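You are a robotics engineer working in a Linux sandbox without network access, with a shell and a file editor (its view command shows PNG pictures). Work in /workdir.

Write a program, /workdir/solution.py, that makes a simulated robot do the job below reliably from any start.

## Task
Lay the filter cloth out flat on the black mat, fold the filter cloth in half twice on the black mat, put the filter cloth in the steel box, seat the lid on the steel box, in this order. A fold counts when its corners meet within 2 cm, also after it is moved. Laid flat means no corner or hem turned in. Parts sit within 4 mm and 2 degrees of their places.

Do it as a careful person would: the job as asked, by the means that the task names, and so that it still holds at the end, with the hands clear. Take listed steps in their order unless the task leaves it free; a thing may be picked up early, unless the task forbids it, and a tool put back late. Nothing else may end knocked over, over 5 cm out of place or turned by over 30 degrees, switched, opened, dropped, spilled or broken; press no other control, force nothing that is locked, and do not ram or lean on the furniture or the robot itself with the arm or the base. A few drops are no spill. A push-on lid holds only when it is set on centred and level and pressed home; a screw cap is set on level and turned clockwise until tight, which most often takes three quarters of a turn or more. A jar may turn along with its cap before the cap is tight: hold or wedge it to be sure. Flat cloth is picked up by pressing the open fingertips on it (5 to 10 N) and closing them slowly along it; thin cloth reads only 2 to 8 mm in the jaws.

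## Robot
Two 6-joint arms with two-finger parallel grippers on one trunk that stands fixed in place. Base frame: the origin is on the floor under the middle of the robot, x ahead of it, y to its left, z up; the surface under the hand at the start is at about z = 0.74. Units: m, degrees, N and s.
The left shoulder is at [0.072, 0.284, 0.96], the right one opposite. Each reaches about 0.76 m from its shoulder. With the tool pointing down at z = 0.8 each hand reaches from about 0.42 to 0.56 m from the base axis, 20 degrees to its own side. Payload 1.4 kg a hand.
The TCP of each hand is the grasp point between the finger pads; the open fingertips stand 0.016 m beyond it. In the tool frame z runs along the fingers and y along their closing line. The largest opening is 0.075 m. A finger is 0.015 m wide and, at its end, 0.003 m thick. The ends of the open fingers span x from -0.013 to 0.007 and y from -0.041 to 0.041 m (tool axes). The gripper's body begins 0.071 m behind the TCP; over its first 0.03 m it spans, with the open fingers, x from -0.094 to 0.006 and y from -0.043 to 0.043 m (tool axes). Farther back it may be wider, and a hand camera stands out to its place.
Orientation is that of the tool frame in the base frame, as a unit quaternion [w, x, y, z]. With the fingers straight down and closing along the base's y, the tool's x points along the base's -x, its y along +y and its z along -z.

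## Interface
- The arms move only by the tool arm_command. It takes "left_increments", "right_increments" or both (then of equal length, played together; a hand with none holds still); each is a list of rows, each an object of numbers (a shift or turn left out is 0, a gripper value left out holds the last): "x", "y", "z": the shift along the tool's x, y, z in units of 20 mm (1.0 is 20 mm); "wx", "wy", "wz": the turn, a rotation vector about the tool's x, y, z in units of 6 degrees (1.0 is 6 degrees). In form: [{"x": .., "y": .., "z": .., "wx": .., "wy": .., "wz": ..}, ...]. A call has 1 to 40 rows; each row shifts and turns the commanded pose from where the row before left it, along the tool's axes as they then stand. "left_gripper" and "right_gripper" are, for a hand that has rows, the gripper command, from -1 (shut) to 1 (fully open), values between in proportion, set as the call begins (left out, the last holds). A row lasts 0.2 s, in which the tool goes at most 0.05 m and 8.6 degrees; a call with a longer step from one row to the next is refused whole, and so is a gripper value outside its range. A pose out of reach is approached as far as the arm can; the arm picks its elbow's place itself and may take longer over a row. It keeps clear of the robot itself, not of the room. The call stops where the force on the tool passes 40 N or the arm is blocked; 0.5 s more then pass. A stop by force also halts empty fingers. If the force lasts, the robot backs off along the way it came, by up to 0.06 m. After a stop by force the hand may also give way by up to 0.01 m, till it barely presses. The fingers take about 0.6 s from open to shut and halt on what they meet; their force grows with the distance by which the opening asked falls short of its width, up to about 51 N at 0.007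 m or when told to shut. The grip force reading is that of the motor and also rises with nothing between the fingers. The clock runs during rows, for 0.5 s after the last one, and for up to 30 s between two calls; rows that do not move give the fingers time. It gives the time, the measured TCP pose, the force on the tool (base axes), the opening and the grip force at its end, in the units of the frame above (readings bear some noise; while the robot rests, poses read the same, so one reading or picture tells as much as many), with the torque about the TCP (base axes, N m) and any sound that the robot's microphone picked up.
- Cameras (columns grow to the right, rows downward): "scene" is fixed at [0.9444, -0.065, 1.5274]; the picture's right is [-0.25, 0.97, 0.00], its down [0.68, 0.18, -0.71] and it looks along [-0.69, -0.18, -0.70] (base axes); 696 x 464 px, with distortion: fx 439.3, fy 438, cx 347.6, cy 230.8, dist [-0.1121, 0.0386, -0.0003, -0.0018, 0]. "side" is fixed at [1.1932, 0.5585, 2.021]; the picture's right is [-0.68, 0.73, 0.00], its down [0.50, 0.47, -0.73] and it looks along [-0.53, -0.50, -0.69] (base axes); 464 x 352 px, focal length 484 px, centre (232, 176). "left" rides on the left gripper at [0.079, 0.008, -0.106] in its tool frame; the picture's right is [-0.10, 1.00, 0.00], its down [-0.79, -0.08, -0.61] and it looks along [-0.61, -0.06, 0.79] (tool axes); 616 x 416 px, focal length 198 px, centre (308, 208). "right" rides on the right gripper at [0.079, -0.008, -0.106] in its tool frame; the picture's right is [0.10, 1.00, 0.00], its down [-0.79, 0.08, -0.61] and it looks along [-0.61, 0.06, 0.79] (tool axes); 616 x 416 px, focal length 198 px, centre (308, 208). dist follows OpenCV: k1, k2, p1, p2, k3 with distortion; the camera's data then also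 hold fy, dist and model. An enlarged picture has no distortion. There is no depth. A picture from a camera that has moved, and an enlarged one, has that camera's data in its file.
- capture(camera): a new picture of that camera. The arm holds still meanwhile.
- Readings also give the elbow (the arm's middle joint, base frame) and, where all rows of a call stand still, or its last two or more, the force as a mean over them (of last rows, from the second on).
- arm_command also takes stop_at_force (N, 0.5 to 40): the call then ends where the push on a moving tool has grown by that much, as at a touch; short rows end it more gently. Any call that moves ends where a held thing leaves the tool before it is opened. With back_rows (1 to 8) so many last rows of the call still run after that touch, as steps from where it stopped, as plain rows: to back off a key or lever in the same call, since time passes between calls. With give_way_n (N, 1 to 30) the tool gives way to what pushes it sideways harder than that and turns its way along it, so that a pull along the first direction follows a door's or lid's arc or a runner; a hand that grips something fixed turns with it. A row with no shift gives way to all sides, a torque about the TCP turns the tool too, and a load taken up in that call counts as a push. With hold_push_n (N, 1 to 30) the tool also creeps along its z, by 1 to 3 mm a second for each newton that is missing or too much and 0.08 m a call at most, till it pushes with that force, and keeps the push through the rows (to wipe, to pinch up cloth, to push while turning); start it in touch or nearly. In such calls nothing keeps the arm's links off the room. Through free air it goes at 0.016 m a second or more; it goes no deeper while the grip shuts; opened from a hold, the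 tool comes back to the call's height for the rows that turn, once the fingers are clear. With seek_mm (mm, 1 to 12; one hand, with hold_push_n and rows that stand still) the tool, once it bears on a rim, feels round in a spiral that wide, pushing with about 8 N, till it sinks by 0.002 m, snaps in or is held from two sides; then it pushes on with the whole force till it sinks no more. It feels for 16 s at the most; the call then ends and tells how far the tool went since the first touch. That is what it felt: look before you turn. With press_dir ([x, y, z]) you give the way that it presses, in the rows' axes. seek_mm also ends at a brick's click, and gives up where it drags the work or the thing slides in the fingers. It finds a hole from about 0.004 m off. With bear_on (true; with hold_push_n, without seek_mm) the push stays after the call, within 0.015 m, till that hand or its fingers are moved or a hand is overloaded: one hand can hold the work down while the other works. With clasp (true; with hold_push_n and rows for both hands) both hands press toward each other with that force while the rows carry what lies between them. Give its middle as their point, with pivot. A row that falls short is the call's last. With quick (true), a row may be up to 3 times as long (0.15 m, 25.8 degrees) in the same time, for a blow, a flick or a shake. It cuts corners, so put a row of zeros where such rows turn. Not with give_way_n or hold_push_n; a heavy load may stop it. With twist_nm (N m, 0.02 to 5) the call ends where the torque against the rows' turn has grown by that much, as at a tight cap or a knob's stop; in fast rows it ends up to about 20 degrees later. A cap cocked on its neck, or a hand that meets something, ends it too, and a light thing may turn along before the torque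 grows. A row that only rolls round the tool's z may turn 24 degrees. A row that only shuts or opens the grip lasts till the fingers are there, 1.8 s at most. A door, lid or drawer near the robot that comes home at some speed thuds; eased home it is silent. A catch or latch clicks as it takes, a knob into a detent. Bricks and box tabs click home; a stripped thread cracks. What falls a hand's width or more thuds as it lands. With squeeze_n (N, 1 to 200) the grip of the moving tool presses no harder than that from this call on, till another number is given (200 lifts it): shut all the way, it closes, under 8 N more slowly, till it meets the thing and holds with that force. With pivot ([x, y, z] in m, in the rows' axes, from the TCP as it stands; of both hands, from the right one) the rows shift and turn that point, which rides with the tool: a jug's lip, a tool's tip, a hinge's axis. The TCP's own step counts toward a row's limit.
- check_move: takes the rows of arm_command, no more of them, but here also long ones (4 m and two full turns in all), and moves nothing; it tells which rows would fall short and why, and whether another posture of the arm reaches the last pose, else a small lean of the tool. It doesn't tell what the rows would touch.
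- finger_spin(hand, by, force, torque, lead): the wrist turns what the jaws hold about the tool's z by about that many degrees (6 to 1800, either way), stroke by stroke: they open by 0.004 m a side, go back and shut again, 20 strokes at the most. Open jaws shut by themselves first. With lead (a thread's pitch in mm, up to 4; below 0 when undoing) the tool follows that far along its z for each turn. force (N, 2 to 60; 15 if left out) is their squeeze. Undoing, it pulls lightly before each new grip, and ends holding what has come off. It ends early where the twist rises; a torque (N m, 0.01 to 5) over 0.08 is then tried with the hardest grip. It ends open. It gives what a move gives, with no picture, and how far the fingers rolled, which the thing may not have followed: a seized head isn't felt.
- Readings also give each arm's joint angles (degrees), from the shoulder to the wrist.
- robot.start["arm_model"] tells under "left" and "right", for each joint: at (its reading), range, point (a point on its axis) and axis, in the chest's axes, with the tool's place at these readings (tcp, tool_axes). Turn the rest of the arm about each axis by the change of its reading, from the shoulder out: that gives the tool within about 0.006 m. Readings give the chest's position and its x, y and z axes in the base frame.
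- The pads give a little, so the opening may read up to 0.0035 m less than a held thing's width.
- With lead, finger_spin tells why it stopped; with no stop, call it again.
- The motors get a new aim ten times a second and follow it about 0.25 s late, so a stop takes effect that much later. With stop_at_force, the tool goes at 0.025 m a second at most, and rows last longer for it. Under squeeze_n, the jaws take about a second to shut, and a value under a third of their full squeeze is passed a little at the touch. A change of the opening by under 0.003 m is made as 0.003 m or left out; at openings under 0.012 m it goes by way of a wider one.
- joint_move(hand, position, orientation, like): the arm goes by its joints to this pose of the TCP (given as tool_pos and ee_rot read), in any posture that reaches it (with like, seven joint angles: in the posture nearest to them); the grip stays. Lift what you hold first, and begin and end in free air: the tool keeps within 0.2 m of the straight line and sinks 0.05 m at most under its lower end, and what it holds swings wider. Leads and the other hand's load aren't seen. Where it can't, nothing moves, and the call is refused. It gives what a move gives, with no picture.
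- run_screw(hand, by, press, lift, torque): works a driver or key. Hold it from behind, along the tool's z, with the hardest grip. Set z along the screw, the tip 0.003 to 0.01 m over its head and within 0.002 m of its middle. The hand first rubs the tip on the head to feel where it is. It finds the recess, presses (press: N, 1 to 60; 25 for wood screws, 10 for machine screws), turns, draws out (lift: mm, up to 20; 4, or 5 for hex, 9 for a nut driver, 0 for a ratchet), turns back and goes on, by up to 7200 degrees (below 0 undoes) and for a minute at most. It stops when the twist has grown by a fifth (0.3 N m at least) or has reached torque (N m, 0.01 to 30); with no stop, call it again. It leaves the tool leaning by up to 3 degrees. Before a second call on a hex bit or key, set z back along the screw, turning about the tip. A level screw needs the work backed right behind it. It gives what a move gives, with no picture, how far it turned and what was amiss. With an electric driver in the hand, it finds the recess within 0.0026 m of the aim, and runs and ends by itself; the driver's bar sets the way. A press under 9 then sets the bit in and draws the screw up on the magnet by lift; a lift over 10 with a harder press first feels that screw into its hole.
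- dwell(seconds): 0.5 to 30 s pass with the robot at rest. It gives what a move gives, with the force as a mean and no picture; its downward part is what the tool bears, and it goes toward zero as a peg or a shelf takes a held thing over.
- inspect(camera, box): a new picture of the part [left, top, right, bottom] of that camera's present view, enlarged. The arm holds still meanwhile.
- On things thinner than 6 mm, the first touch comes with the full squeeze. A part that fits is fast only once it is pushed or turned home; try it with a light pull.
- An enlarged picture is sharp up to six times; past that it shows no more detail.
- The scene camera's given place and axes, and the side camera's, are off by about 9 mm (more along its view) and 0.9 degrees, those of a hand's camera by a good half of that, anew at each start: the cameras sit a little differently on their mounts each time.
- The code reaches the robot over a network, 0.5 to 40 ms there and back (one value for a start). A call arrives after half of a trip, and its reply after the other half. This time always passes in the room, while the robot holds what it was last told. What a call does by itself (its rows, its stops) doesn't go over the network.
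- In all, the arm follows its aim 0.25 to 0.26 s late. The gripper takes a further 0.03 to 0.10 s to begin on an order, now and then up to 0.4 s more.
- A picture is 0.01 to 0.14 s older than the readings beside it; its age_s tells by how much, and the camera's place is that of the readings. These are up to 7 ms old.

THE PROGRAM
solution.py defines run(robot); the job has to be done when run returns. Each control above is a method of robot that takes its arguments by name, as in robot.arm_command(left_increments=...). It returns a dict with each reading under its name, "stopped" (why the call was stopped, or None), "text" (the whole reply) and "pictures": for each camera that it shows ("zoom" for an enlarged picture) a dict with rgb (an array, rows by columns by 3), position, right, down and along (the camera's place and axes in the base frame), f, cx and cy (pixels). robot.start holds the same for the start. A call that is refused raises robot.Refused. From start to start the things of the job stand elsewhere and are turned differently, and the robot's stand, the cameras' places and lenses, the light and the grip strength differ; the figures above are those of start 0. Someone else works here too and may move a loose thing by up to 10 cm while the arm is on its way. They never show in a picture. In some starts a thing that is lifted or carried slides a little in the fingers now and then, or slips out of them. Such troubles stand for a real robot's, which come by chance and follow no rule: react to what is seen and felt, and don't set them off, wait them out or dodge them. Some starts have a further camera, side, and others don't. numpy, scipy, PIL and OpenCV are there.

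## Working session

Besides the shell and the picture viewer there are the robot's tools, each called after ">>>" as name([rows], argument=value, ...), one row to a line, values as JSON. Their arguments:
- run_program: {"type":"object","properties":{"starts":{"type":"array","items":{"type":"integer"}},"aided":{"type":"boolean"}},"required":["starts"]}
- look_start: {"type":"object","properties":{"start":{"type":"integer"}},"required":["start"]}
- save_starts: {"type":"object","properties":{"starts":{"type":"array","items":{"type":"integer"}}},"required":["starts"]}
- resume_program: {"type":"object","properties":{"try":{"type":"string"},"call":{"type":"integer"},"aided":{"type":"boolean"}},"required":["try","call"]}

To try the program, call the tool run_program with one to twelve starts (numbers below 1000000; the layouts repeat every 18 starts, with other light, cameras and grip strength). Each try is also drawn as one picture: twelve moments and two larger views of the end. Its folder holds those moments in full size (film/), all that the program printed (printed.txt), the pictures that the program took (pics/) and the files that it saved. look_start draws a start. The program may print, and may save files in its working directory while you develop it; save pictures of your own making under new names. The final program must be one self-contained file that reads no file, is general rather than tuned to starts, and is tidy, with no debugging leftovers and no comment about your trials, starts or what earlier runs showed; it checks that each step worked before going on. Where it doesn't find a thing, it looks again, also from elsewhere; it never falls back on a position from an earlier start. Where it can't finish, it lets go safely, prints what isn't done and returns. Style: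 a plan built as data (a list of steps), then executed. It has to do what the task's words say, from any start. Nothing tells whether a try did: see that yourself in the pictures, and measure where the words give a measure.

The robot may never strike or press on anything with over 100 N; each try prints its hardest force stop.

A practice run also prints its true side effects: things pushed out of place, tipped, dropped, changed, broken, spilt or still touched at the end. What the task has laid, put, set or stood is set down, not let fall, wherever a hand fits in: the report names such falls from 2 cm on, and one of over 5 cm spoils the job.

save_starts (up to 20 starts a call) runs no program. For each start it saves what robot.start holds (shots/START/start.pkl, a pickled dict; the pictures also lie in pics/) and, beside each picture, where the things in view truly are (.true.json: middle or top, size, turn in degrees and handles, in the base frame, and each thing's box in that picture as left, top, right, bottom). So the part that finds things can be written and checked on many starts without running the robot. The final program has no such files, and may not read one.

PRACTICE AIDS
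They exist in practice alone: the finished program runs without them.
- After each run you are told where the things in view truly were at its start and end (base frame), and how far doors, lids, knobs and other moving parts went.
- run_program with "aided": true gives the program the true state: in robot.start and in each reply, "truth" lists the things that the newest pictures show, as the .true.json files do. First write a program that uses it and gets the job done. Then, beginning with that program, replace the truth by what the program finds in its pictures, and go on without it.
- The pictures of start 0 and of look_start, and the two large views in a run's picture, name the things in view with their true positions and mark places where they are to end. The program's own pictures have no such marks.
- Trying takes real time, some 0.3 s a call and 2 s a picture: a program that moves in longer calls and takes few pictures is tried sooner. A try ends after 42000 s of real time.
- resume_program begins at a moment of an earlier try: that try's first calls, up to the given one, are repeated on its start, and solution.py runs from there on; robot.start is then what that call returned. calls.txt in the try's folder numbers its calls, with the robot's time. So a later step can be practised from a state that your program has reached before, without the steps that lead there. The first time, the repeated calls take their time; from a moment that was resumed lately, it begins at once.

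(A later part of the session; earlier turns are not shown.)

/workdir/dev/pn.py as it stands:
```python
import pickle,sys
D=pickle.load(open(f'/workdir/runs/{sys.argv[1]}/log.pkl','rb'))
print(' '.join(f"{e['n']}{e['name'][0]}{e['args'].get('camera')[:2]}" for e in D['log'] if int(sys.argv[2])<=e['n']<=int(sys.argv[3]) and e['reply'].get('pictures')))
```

View /workdir/dev/t.png

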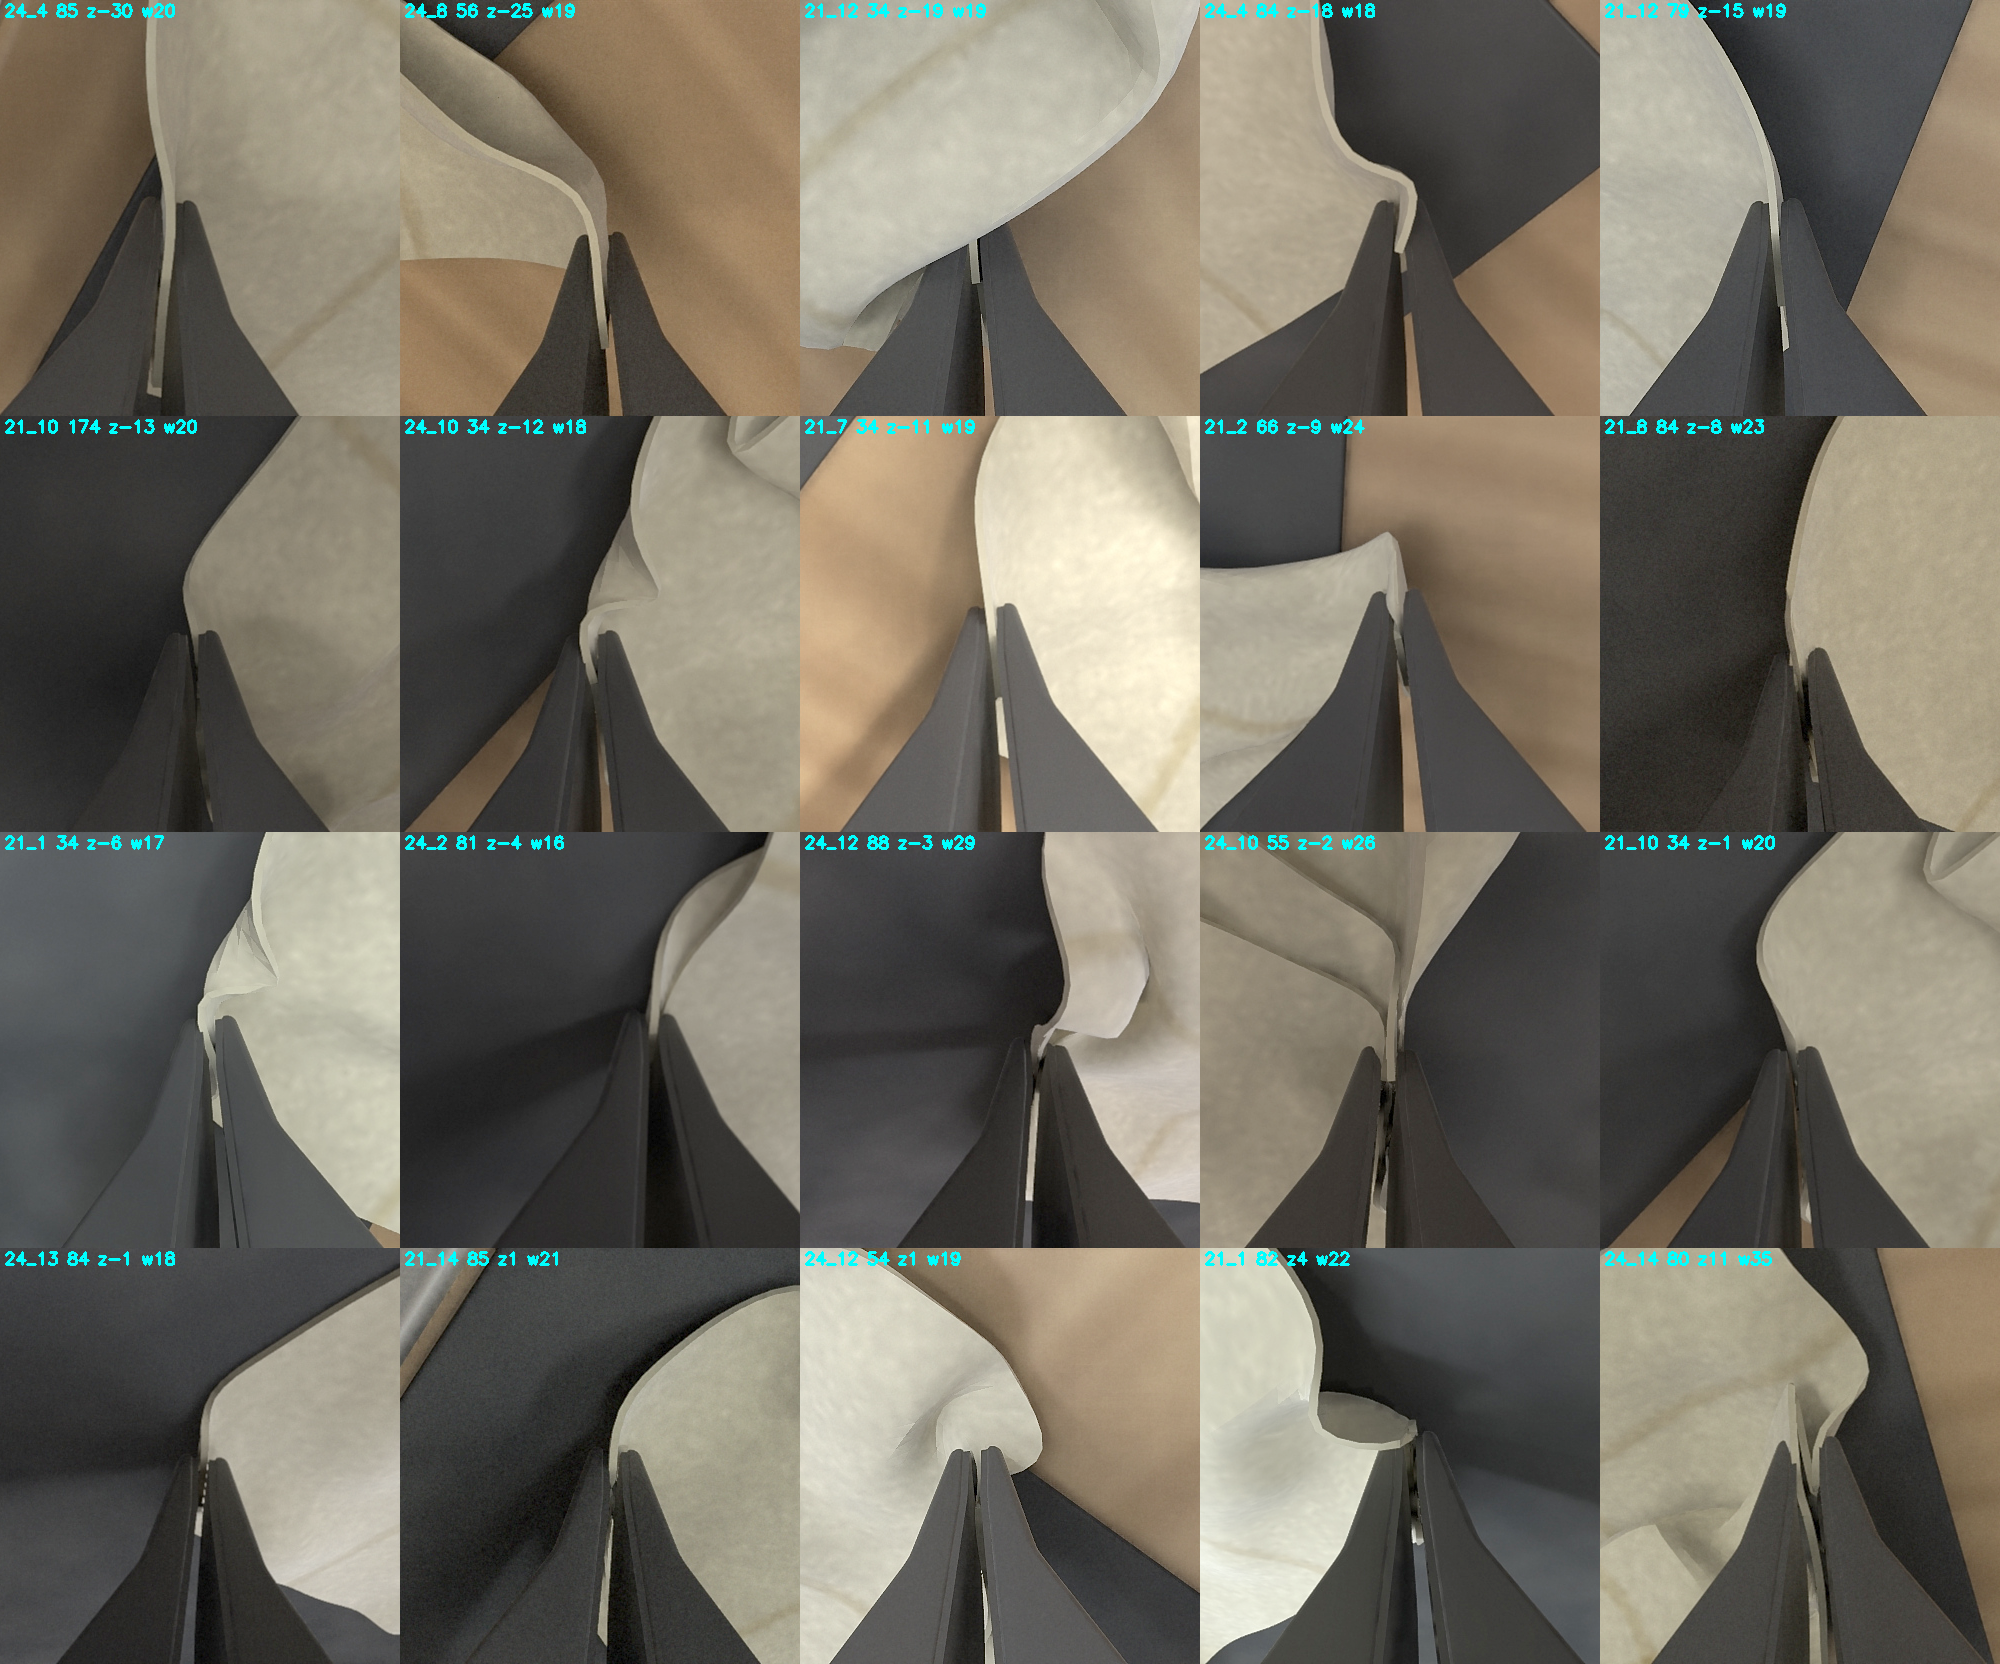

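```bash
cd /workdir && for r in 021_start12 021_start14 021_start2 024_start8 024_start12; do awk -v R=$r '/####/{p=($0~/again/)} p&&/(hanging|laid|== area)/{print R, $0}' runs/$r/notes.txt; done | cut -c1-230 | sed 's/, /,/g'; python3 dev/pn.py 021_start12 150 172;  python3 dev/pn.py 024_start8 205 240; python3 dev/pn.py 021_start14 150 171
```

```text
021_start12 [159 190s]    hanging tips z [173,179] span 0.127 w [21,19] corners(fwd,left,z) [[-78,50,16],[-71,39,22],[9,50,38],[25,53,48]] D [14,19,82,90,101,108]
021_start12 [162 195s]    laid tips z [17,14] span 0.121 w [21,19] corners(fwd,left,z) [[91,55,1],[93,49,1],[135,78,10],[138,74,9]] D [5,6,50,51,51,52]
021_start12 [171 202s] == area 0.0233 open 0.260 top 0.788 [[-21,39,1],[27,56,9],[24,60,10],[-19,32,1]] D [5,7,50,52,52,52]
021_start14 [158 193s]    hanging tips z [160,171] span 0.125 w [18,24] corners(fwd,left,z) [[-19,48,20],[-5,39,12],[27,43,9],[31,41,26]] D [18,19,32,38,47,51]
021_start14 [161 198s]    laid tips z [14,13] span 0.119 w [18,24] corners(fwd,left,z) [[98,78,7],[123,56,10],[148,63,4],[161,68,1]] D [14,27,33,41,52,64]
021_start14 [170 210s] == area 0.0233 open 0.250 top 0.776 [[99,51,1],[61,39,7],[37,60,7],[87,46,3]] D [13,27,32,40,52,63]
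021_start2 [163 200s]    hanging tips z [177,161] span 0.117 w [24,20] corners(fwd,left,z) [[-29,100,57],[-23,41,16],[-18,81,35],[3,79,62]] D [31,34,38,45,65,72]
021_start2 [166 205s]    laid tips z [19,16] span 0.109 w [24,20] corners(fwd,left,z) [[110,85,1],[119,62,3],[127,80,16],[159,62,1]] D [23,24,25,39,40,54]
021_start2 [175 215s] == area 0.0239 open 0.260 top 0.785 [[-28,68,1],[-18,44,3],[21,46,1],[-10,63,16]] D [24,24,26,38,39,54]
024_start8 [213 260s]    hanging tips z [183,184] span 0.130 w [23,19] corners(fwd,left,z) [[-43,83,42],[-38,73,32],[0,99,63],[7,88,39]] D [15,27,48,50,50,56]
024_start8 [216 265s]    laid tips z [32,31] span 0.122 w [23,19] corners(fwd,left,z) [[120,90,1],[128,98,1],[135,79,1],[143,85,3]] D [10,11,19,20,20,24]
024_start8 [219 270s]    hanging tips z [179,188] span 0.132 w [19,19] corners(fwd,left,z) [[-8,94,54],[15,82,37],[27,108,75],[35,92,56]] D [26,30,31,43,43,48]
024_start8 [222 276s]    laid tips z [30,31] span 0.124 w [23,19] corners(fwd,left,z) [[120,95,1],[132,95,1],[146,83,4],[153,69,1]] D [12,16,19,29,33,43]
024_start8 [225 281s]    hanging tips z [181,195] span 0.131 w [19,19] corners(fwd,left,z) [[-13,95,56],[29,77,38],[32,106,75],[40,89,56]] D [24,26,47,50,50,53]
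024_start8 [228 286s]    laid tips z [32,29] span 0.124 w [19,19] corners(fwd,left,z) [[128,88,1],[131,97,1],[145,85,5],[156,70,1]] D [9,18,19,19,33,37]
024_start8 [231 292s]    hanging tips z [178,192] span 0.132 w [19,19] corners(fwd,left,z) [[-17,66,29],[10,58,15],[20,80,41],[22,67,29]] D [18,21,31,35,39,41]
024_start8 [234 298s]    laid tips z [28,31] span 0.125 w [19,19] corners(fwd,left,z) [[130,82,1],[136,90,1],[149,81,5],[155,69,1]] D [10,14,17,20,29,29]
024_start8 [237 303s]    hanging tips z [191,193] span 0.131 w [19,19] corners(fwd,left,z) [[-35,76,44],[4,71,27],[14,101,64],[20,87,45]] D [24,28,43,48,56,59]
024_start8 [240 308s]    laid tips z [29,29] span 0.127 w [19,19] corners(fwd,left,z) [[129,85,1],[132,97,1],[145,86,5],[155,71,1]] D [12,17,18,18,30,35]
024_start8 [252 317s] == area 0.0257 open 0.280 top 0.765 [[1,104,1],[-1,91,1],[27,78,1],[16,93,5]] D [13,18,19,19,31,37]
024_start12 [227 268s]    hanging tips z [203,188] span 0.120 w [22,19] corners(fwd,left,z) [[-51,96,69],[-2,90,60],[20,108,106],[40,66,44]] D [50,51,54,78,81,99]
024_start12 [230 274s]    laid tips z [26,32] span 0.117 w [22,19] corners(fwd,left,z) [[113,96,9],[125,88,1],[130,70,12],[160,65,1]] D [16,22,31,33,43,57]
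024_start12 [233 279s]    hanging tips z [179,184] span 0.117 w [22,19] corners(fwd,left,z) [[-35,80,41],[0,70,35],[26,95,70],[31,60,18]] D [36,37,50,62,69,72]
024_start12 [236 285s]    laid tips z [27,29] span 0.117 w [22,19] corners(fwd,left,z) [[114,97,9],[123,90,1],[136,77,6],[158,72,1]] D [15,19,23,31,39,52]
024_start12 [239 290s]    hanging tips z [174,182] span 0.116 w [22,19] corners(fwd,left,z) [[-36,83,40],[-6,73,27],[20,99,72],[23,58,10]] D [34,36,58,66,70,74]
024_start12 [242 295s]    laid tips z [29,32] span 0.118 w [22,19] corners(fwd,left,z) [[113,97,8],[116,90,1],[128,82,8],[156,71,1]] D [10,16,21,31,44,51]
024_start12 [245 300s]    hanging tips z [167,178] span 0.117 w [22,19] corners(fwd,left,z) [[-31,78,31],[9,68,21],[23,96,63],[34,54,5]] D [33,42,52,66,72,74]
024_start12 [248 306s]    laid tips z [28,30] span 0.119 w [22,19] corners(fwd,left,z) [[102,101,5],[131,89,1],[136,78,10],[158,68,2]] D [15,26,32,34,41,65]
024_start12 [251 311s]    hanging tips z [177,180] span 0.119 w [22,19] corners(fwd,left,z) [[-33,85,34],[-11,73,27],[15,93,66],[22,56,10]] D [25,41,51,58,66,68]
024_start12 [254 316s]    laid tips z [28,29] span 0.117 w [22,19] corners(fwd,left,z) [[111,85,4],[113,95,4],[133,79,10],[161,67,2]] D [10,23,26,31,53,55]
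024_start12 [266 329s] == area 0.0259 open 0.280 top 0.774 [[43,82,2],[15,92,11],[-5,96,7],[-6,106,6]] D [10,21,26,31,50,55]
150cle 151cri 154ile 155iri 158isc 159isi 161isc 162isi 166cle 167cri 168isc 169isi 170isc 171isi
205cri 208ile 209iri 212isc 213isi 215isc 216isi 218isc 219isi 221isc 222isi 224isc 225isi 227isc 228isi 230isc 231isi 233isc 234isi 236isc 237isi 239isc 240isi
150cri 153ile 154iri 157isc 158isi 160isc 161isi 165cle 166cri 167isc 168isi 169isc 170isi
```

```bash
cd /workdir && ls && wc -l src/*
```

```text
dev
pics
runs
shots
solution.py
src
start0
   146 src/a_geometry.py
   173 src/b_pictures.py
   167 src/c_survey.py
   374 src/d_motion.py
    53 src/e_setup.py
   155 src/f_cloth_vision.py
   167 src/f_steel_vision.py
   246 src/g_cloth_hands.py
   290 src/h_cloth_steps.py
    43 src/i_box.py
   199 src/j_lid.py
    96 src/y_job.py
    11 src/z_run.py
  2120 total
```

```bash
cd /workdir && cat src/g_cloth_hands.py
```

```text
# ---------------------------------------------------------------- handling the cloth

CLOTH_SIDE = 0.318
LAYER = 0.002
SCOOP_OPENINGS = {1: 0.038, 2: 0.042, 4: 0.05}
SCOOP_MARGIN = 0.006
SCOOP_DEPTH = {1: 0.018, 2: 0.016, 4: 0.02}
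SCOOP_LEANS = {1: rad(3.2), 2: rad(5.5), 4: rad(12)}
SWEEP_LEAN = rad(7)
JAW_SPEED = 0.026
PRESS_FORCE = 2.0
HOVER = 0.09
HOLDING = 0.0011


def side_of(hand):
    return 1 if hand.name == 'left' else -1


def upright(hand, tip, facing=None, tilt=0.0):
    """Joint angles for this place with the fingers pointing down as nearly as they can, facing so or as now."""
    way = hand.outward(tip)
    roll = np.clip(hand.q[5] if facing is None else facing - way, JOINT_LOW[5], JOINT_HIGH[5])
    guess = np.r_[hand.joints(tip, grip_axes(way, tilt))[:5], roll]
    return hand.reach(tip, grip_axes(way + roll, tilt, way), guess, np.r_[left_of(direction(way)), 0])


def watch_pose(hand, xy):
    """A pose high by the shoulder from which the hand's camera sees this place clear of the fingers."""
    way, far = hand.outward(xy), norm(xy - hand.foot[:2])
    tilt = np.clip(np.arctan2(far - 0.13, 0.45) - rad(8), rad(12), rad(45))
    return upright(hand, at(hand.foot[:2] + 0.24 * direction(way), 0.33), way, tilt)


def park_pose(hand):
    """A pose off to the arm's own side, out of the other's way and of the cameras' view."""
    way = hand.outward((0, 0)) / 4 + side_of(hand) * rad(55)
    return upright(hand, at(hand.foot[:2] + 0.27 * direction(way), 0.3), way, rad(20))


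def tipped(toward, angle):
    """The turn that tips this level direction downward."""
    return turn(np.r_[left_of(toward), 0] * angle)


class Scoop:
    """A grasp in which one finger holds the cloth down and the other sweeps a corner over the mat up against it."""

    press, sweep_lean = 2.0, SWEEP_LEAN

    def __init__(self, hand, xy, bisector, layers, swing, side, least_tilt, steeper=0.0):
        self.hand, self.xy, self.bisector, self.layers = hand, xy, bisector, layers
        self.style, self.opening = (swing, side, least_tilt), SCOOP_OPENINGS[layers]
        self.inward = direction(heading(bisector) + swing)
        self.facing = hand.outward(xy) + wrap(heading(self.inward) + side * np.pi / 2 - hand.outward(xy))
        self.lean = SCOOP_LEANS[layers] + steeper
        self.place()
        for self.tilt in np.arange(least_tilt, rad(43), rad(2)):
            self.axes = grip_axes(self.facing, self.tilt)
            self.q = hand.joints(at(self.middle), self.leaning(0))
            self.possible = hand.can_take(self.q)
            if self.possible:
                break
        fingers = hand.fingers(self.q, self.opening)
        self.possible = self.possible and all(thing.gaps(fingers).min() > 0.004 for thing in hand.obstacles.values())
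        self.balls = hand.balls(self.q)
        self.cost = (self.tilt / rad(30)) ** 2 + (swing / rad(25)) ** 2

    def place(self):
        """Set where the open fingers come down, and where they meet."""
        self.middle = (self.xy + self.inward * (self.opening / 2 - SCOOP_MARGIN)
                       + self.opening / 2 * (self.bisector - self.inward * (self.inward @ self.bisector)))
        self.pinch = self.middle + self.opening / 2 * self.inward

    def leaning(self, shut):
        """Axes that keep the outer finger on the mat when the jaws are so far shut."""
        return tipped(self.inward, -self.lean - self.sweep_lean * shut ** 2) @ self.axes

    def pose(self, height, xy=None, shut=0.0):
        tip = at(self.middle if xy is None else xy, height + 0.005 * np.sin(self.tilt) + self.layers * LAYER / 4)
        return self.hand.reach(tip, self.leaning(shut), self.q, self.axes[:, 1])

    def sighted(self, view, within):
        """Where a view from close by shows the place to be taken; None if it is not there."""
        outline = cloth_outline([view])
        if not len(outline.points):
            return None
        corners = [corner.xy for corner in outline.corners if corner.inward @ self.bisector > 0.3]
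        places = sorted(corners, key=lambda xy: norm(xy - self.xy)) + [outline.points[outline.nearest(self.xy)]]
        return next((xy for xy in places if norm(xy - self.xy) < within), None)

    def aimed(self, view, within, steeper):
        xy = self.sighted(view, within)
        return None if xy is None else type(self)(self.hand, xy, self.bisector, self.layers, *self.style, steeper)

    def miss(self):
        return self.hand.tip[:2] - self.middle

    def amiss(self, rig):
        return not -0.007 < self.miss() @ self.inward < 0.004 or norm(self.miss()) > 0.008

    def hem(self, toward):
        """The heading of the corner's hem that runs more nearly that way."""
        angle = wrap(heading(toward) - heading(self.bisector))
        return heading(toward) - angle + np.copysign(np.pi / 4, angle)

    def carrying(self, hem, yaw, over, bend):
        """Axes that keep a line of this heading level, the cloth yawed, turned over about it and bent at the tips."""
        body = left_of(direction(hem)) * np.sign(left_of(direction(hem)) @ self.bisector)
        return about_z(yaw) @ tipped(body, over) @ tipped(self.inward, bend - np.pi / 2) @ self.axes


class LineScoop(Scoop):
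    """A scoop of the cloth's edge where a printed line ends, the bisector running along that line."""

    between = (-0.008, 0.012)

    def sighted(self, view, within):
        outline = cloth_outline([view])
        xy = outline.crossing(self.xy, self.bisector) if len(outline.points) else None
        return xy if xy is not None and norm(xy - self.xy) < within else None

    def amiss(self, rig):
        """Whether the fingertips, where they have come down, are off the edge or off the line between them."""
        across, tip = left_of(self.bisector), self.hand.tip
        view = rig.glance(self.hand)
        line = printed_line([view], tip[:2], self.bisector, self.between, tip[2] - MAT_Z + (self.layers - 1) * LAYER, 0.009)
        note('   line', self.hand.name[0], None if line is None else np.array([(line - self.xy) @ across, (tip[:2] - line) @ across]))
        if line is not None:
            self.xy = self.xy + ((line - self.xy) @ across) * across
            self.place()
        return not -0.007 < self.miss() @ self.bisector < 0.004 or abs(self.miss() @ across) > 0.0015


class LinePinch(LineScoop):
    """A grasp in which both fingers press on the cloth, either side of a printed line, and gather it up between them."""

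    press, sweep_lean, between = 5.0, 0.0, (0.0, 0.02)

    def place(self):
        self.middle = self.pinch = self.xy + 0.016 * self.bisector
        self.lean, self.opening = 0.0, 0.03


def scoop_options(hand, corner, layers=1, tilts=(0,), swings=(0, 15, -15, 30, -30), kind=Scoop):
    """The scoops of this corner that the hand can make, the easiest first."""
    options = [kind(hand, corner.xy, corner.inward, layers, rad(swing), side, rad(tilt))
               for swing in swings for side in (1, -1) for tilt in tilts]
    return sorted((scoop for scoop in options if scoop.possible), key=lambda scoop: scoop.cost)


def touch_down(rig, scoops):
    """Set the open fingertips on their places, again where they miss."""
    rig.line({s.hand: [s.pose(0.024)] for s in scoops}, rows=3)
    astray, leads = scoops, dict.fromkeys(scoops, 0.0)
    for left in range(3 if isinstance(scoops[0], LineScoop) else 1, -1, -1):
        rig.line({s.hand: [s.pose(0.009, s.middle + leads[s])] for s in astray}, rows=2)
        rig.line({s.hand: [s.pose(-0.003, s.middle + leads[s])] for s in astray}, speed=0.03,
                 loads={s.hand: s.hand.bearing(-s.press * UP) for s in astray})
        note(' miss', *[np.array([s.miss() @ s.bisector, s.miss() @ left_of(s.bisector)]) for s in astray])
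        astray = [s for s in astray if s.amiss(rig)]
        if not left or not astray:
            break
        leads = {s: leads[s] - 0.7 * s.miss() for s in astray}
        rig.line({s.hand: [s.pose(0.02, s.middle + leads[s])] for s in astray}, rows=2)


def sweep(rig, scoops):
    """Shut the jaws slowly while each hand follows the place where its fingers are to meet."""
    closed = JAW_SPEED * ROW_TIME * np.arange(1, max(s.opening for s in scoops) / JAW_SPEED / ROW_TIME + 1)
    paths = {s.hand: [s.pose(-0.003, s.hand.tip[:2] + shut * (s.pinch - s.hand.tip[:2]), shut)
                      for shut in np.minimum(closed / s.opening, 1)] for s in scoops}
    rig.play(paths, openings=dict.fromkeys(paths, 0.0), loads={hand: hand.load for hand in paths}, squeeze_n=30)
    if max(hand.width for hand in paths) > 0.006:
        rig.rest(0.5)
    note('  swept', *[f'w{s.hand.width * 1e4:.0f} lag {(s.pinch - s.hand.tip[:2]) @ s.inward * 1e3:.0f} z{(s.hand.tip[2] - MAT_Z) * 1e3:.1f}' for s in scoops])
    for scoop in scoops:
        scoop.pinch = scoop.hand.tip[:2]
    rig.line({s.hand: [s.pose(0.012, s.pinch, 1)] for s in scoops}, speed=0.1)


def take(rig, scoops, within=0.025):
    """Look closely, set the open fingers down and sweep the cloth up; the scoops as made, or None."""
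    made = {scoop.hand: scoop for scoop in scoops}
    idle = {hand: park_pose(hand) for hand in rig.hands if hand not in made}
    for tried in range(3):
        if not rig.travel({s.hand: s.pose(HOVER) for s in scoops} | idle, openings={s.hand: s.opening for s in scoops}):
            return None
        idle = {}
        scoops = [s.aimed(rig.look(s.hand.name), within + 0.01 * tried, rad(3) * tried) for s in scoops]
        if None in scoops:
            note('aim failed')
            return None
        made.update({s.hand: s for s in scoops})
        touch_down(rig, scoops)
        note(*[f'press {s.hand.name[0]} {(s.xy * 1e3).round()} in {np.degrees(heading(s.inward)):.0f} face {np.degrees(s.facing):.0f} tilt {np.degrees(s.tilt):.0f} z{(s.hand.tip[2] - MAT_Z) * 1e3:.0f} off {s.miss() @ s.bisector * 1e3:.0f},{s.miss() @ left_of(s.bisector) * 1e3:.0f} F{s.hand.force[2]:.0f} |' for s in scoops])
        sweep(rig, scoops)
        stage('held', scoops)
        scoops = [s for s in scoops if s.hand.width < HOLDING]
        if not scoops:
            return list(made.values())
        rig.line({s.hand: [s.pose(0.008, s.xy + SCOOP_DEPTH[s.layers] * s.bisector, 1)] for s in scoops}, speed=0.05)
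        let_go(rig, [scoop.hand for scoop in scoops])
    return None


def let_go(rig, hands, opening=0.018):
    """Open the fingers a little and draw them back off the cloth."""
    rig.grip(dict.fromkeys(hands, opening), rows=2)
    routes = {}
    for hand in hands:
        tip, axes = hand.pose()
        routes[hand] = [hand.reach(tip - back * axes[:, 2] + up * UP, axes, hand.q)
                        for back, up in ((0.024, 0.006), (0.04, 0.03))]
    rig.line(routes, speed=0.12)


def pinch_anywhere(rig, outline):
    """Pinch the cloth up where it is deepest and a hand gets at it; that hand, or None."""
    depth = cv2.distanceTransform(np.uint8(outline.mask), cv2.DIST_L2, 3)[::12, ::12]
    cells = np.argwhere(depth > 8)
    for xy in TABLE_GRID.place(12 * cells[np.argsort(-depth[tuple(cells.T)])])[:80]:
        hand = min(rig.hands, key=lambda hand: norm(xy - hand.foot[:2]))
        low, high = (upright(hand, at(xy, height), hand.outward(xy)) for height in (0.002, 0.12))
        clear = all(thing.gaps(hand.fingers(low, 0.04)).min() > 0.006 for thing in rig.obstacles.values())
        if clear and not rig.obstacles['lid'].outside(xy) < 0 and norm(hand.pose(low)[0] - at(xy)) < 0.006:
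            rig.travel({hand: high, rig.other(hand): park_pose(rig.other(hand))}, openings={hand: 0.04})
            rig.line({hand: [upright(hand, at(xy, 0.03))]}, speed=0.12)
            rig.line({hand: [low]}, speed=0.03, loads={hand: hand.bearing(-PRESS_FORCE * UP, low)})
            rig.grip({hand: 0.0}, rows=9, squeeze_n=30)
            rig.line({hand: [high]}, speed=0.12)
            return hand if hand.width > HOLDING else None
    return None


def put_down(rig):
    """Lower whatever the hands still hold to just over the mat, and let it go."""
    for hand in rig.hands:
        if hand.opening == 0 and hand.width > HOLDING and hand.tip[2] > MAT_Z + 0.04:
            side = side_of(hand)
            place = np.clip(hand.tip[:2] * [1, side], [-0.12, 0.08], [0.05, 0.14]) * [1, side]
            rig.line({hand: [upright(hand, at(place, 0.015))]}, speed=0.15)
        if hand.opening == 0:
            let_go(rig, [hand], 0.03)
```

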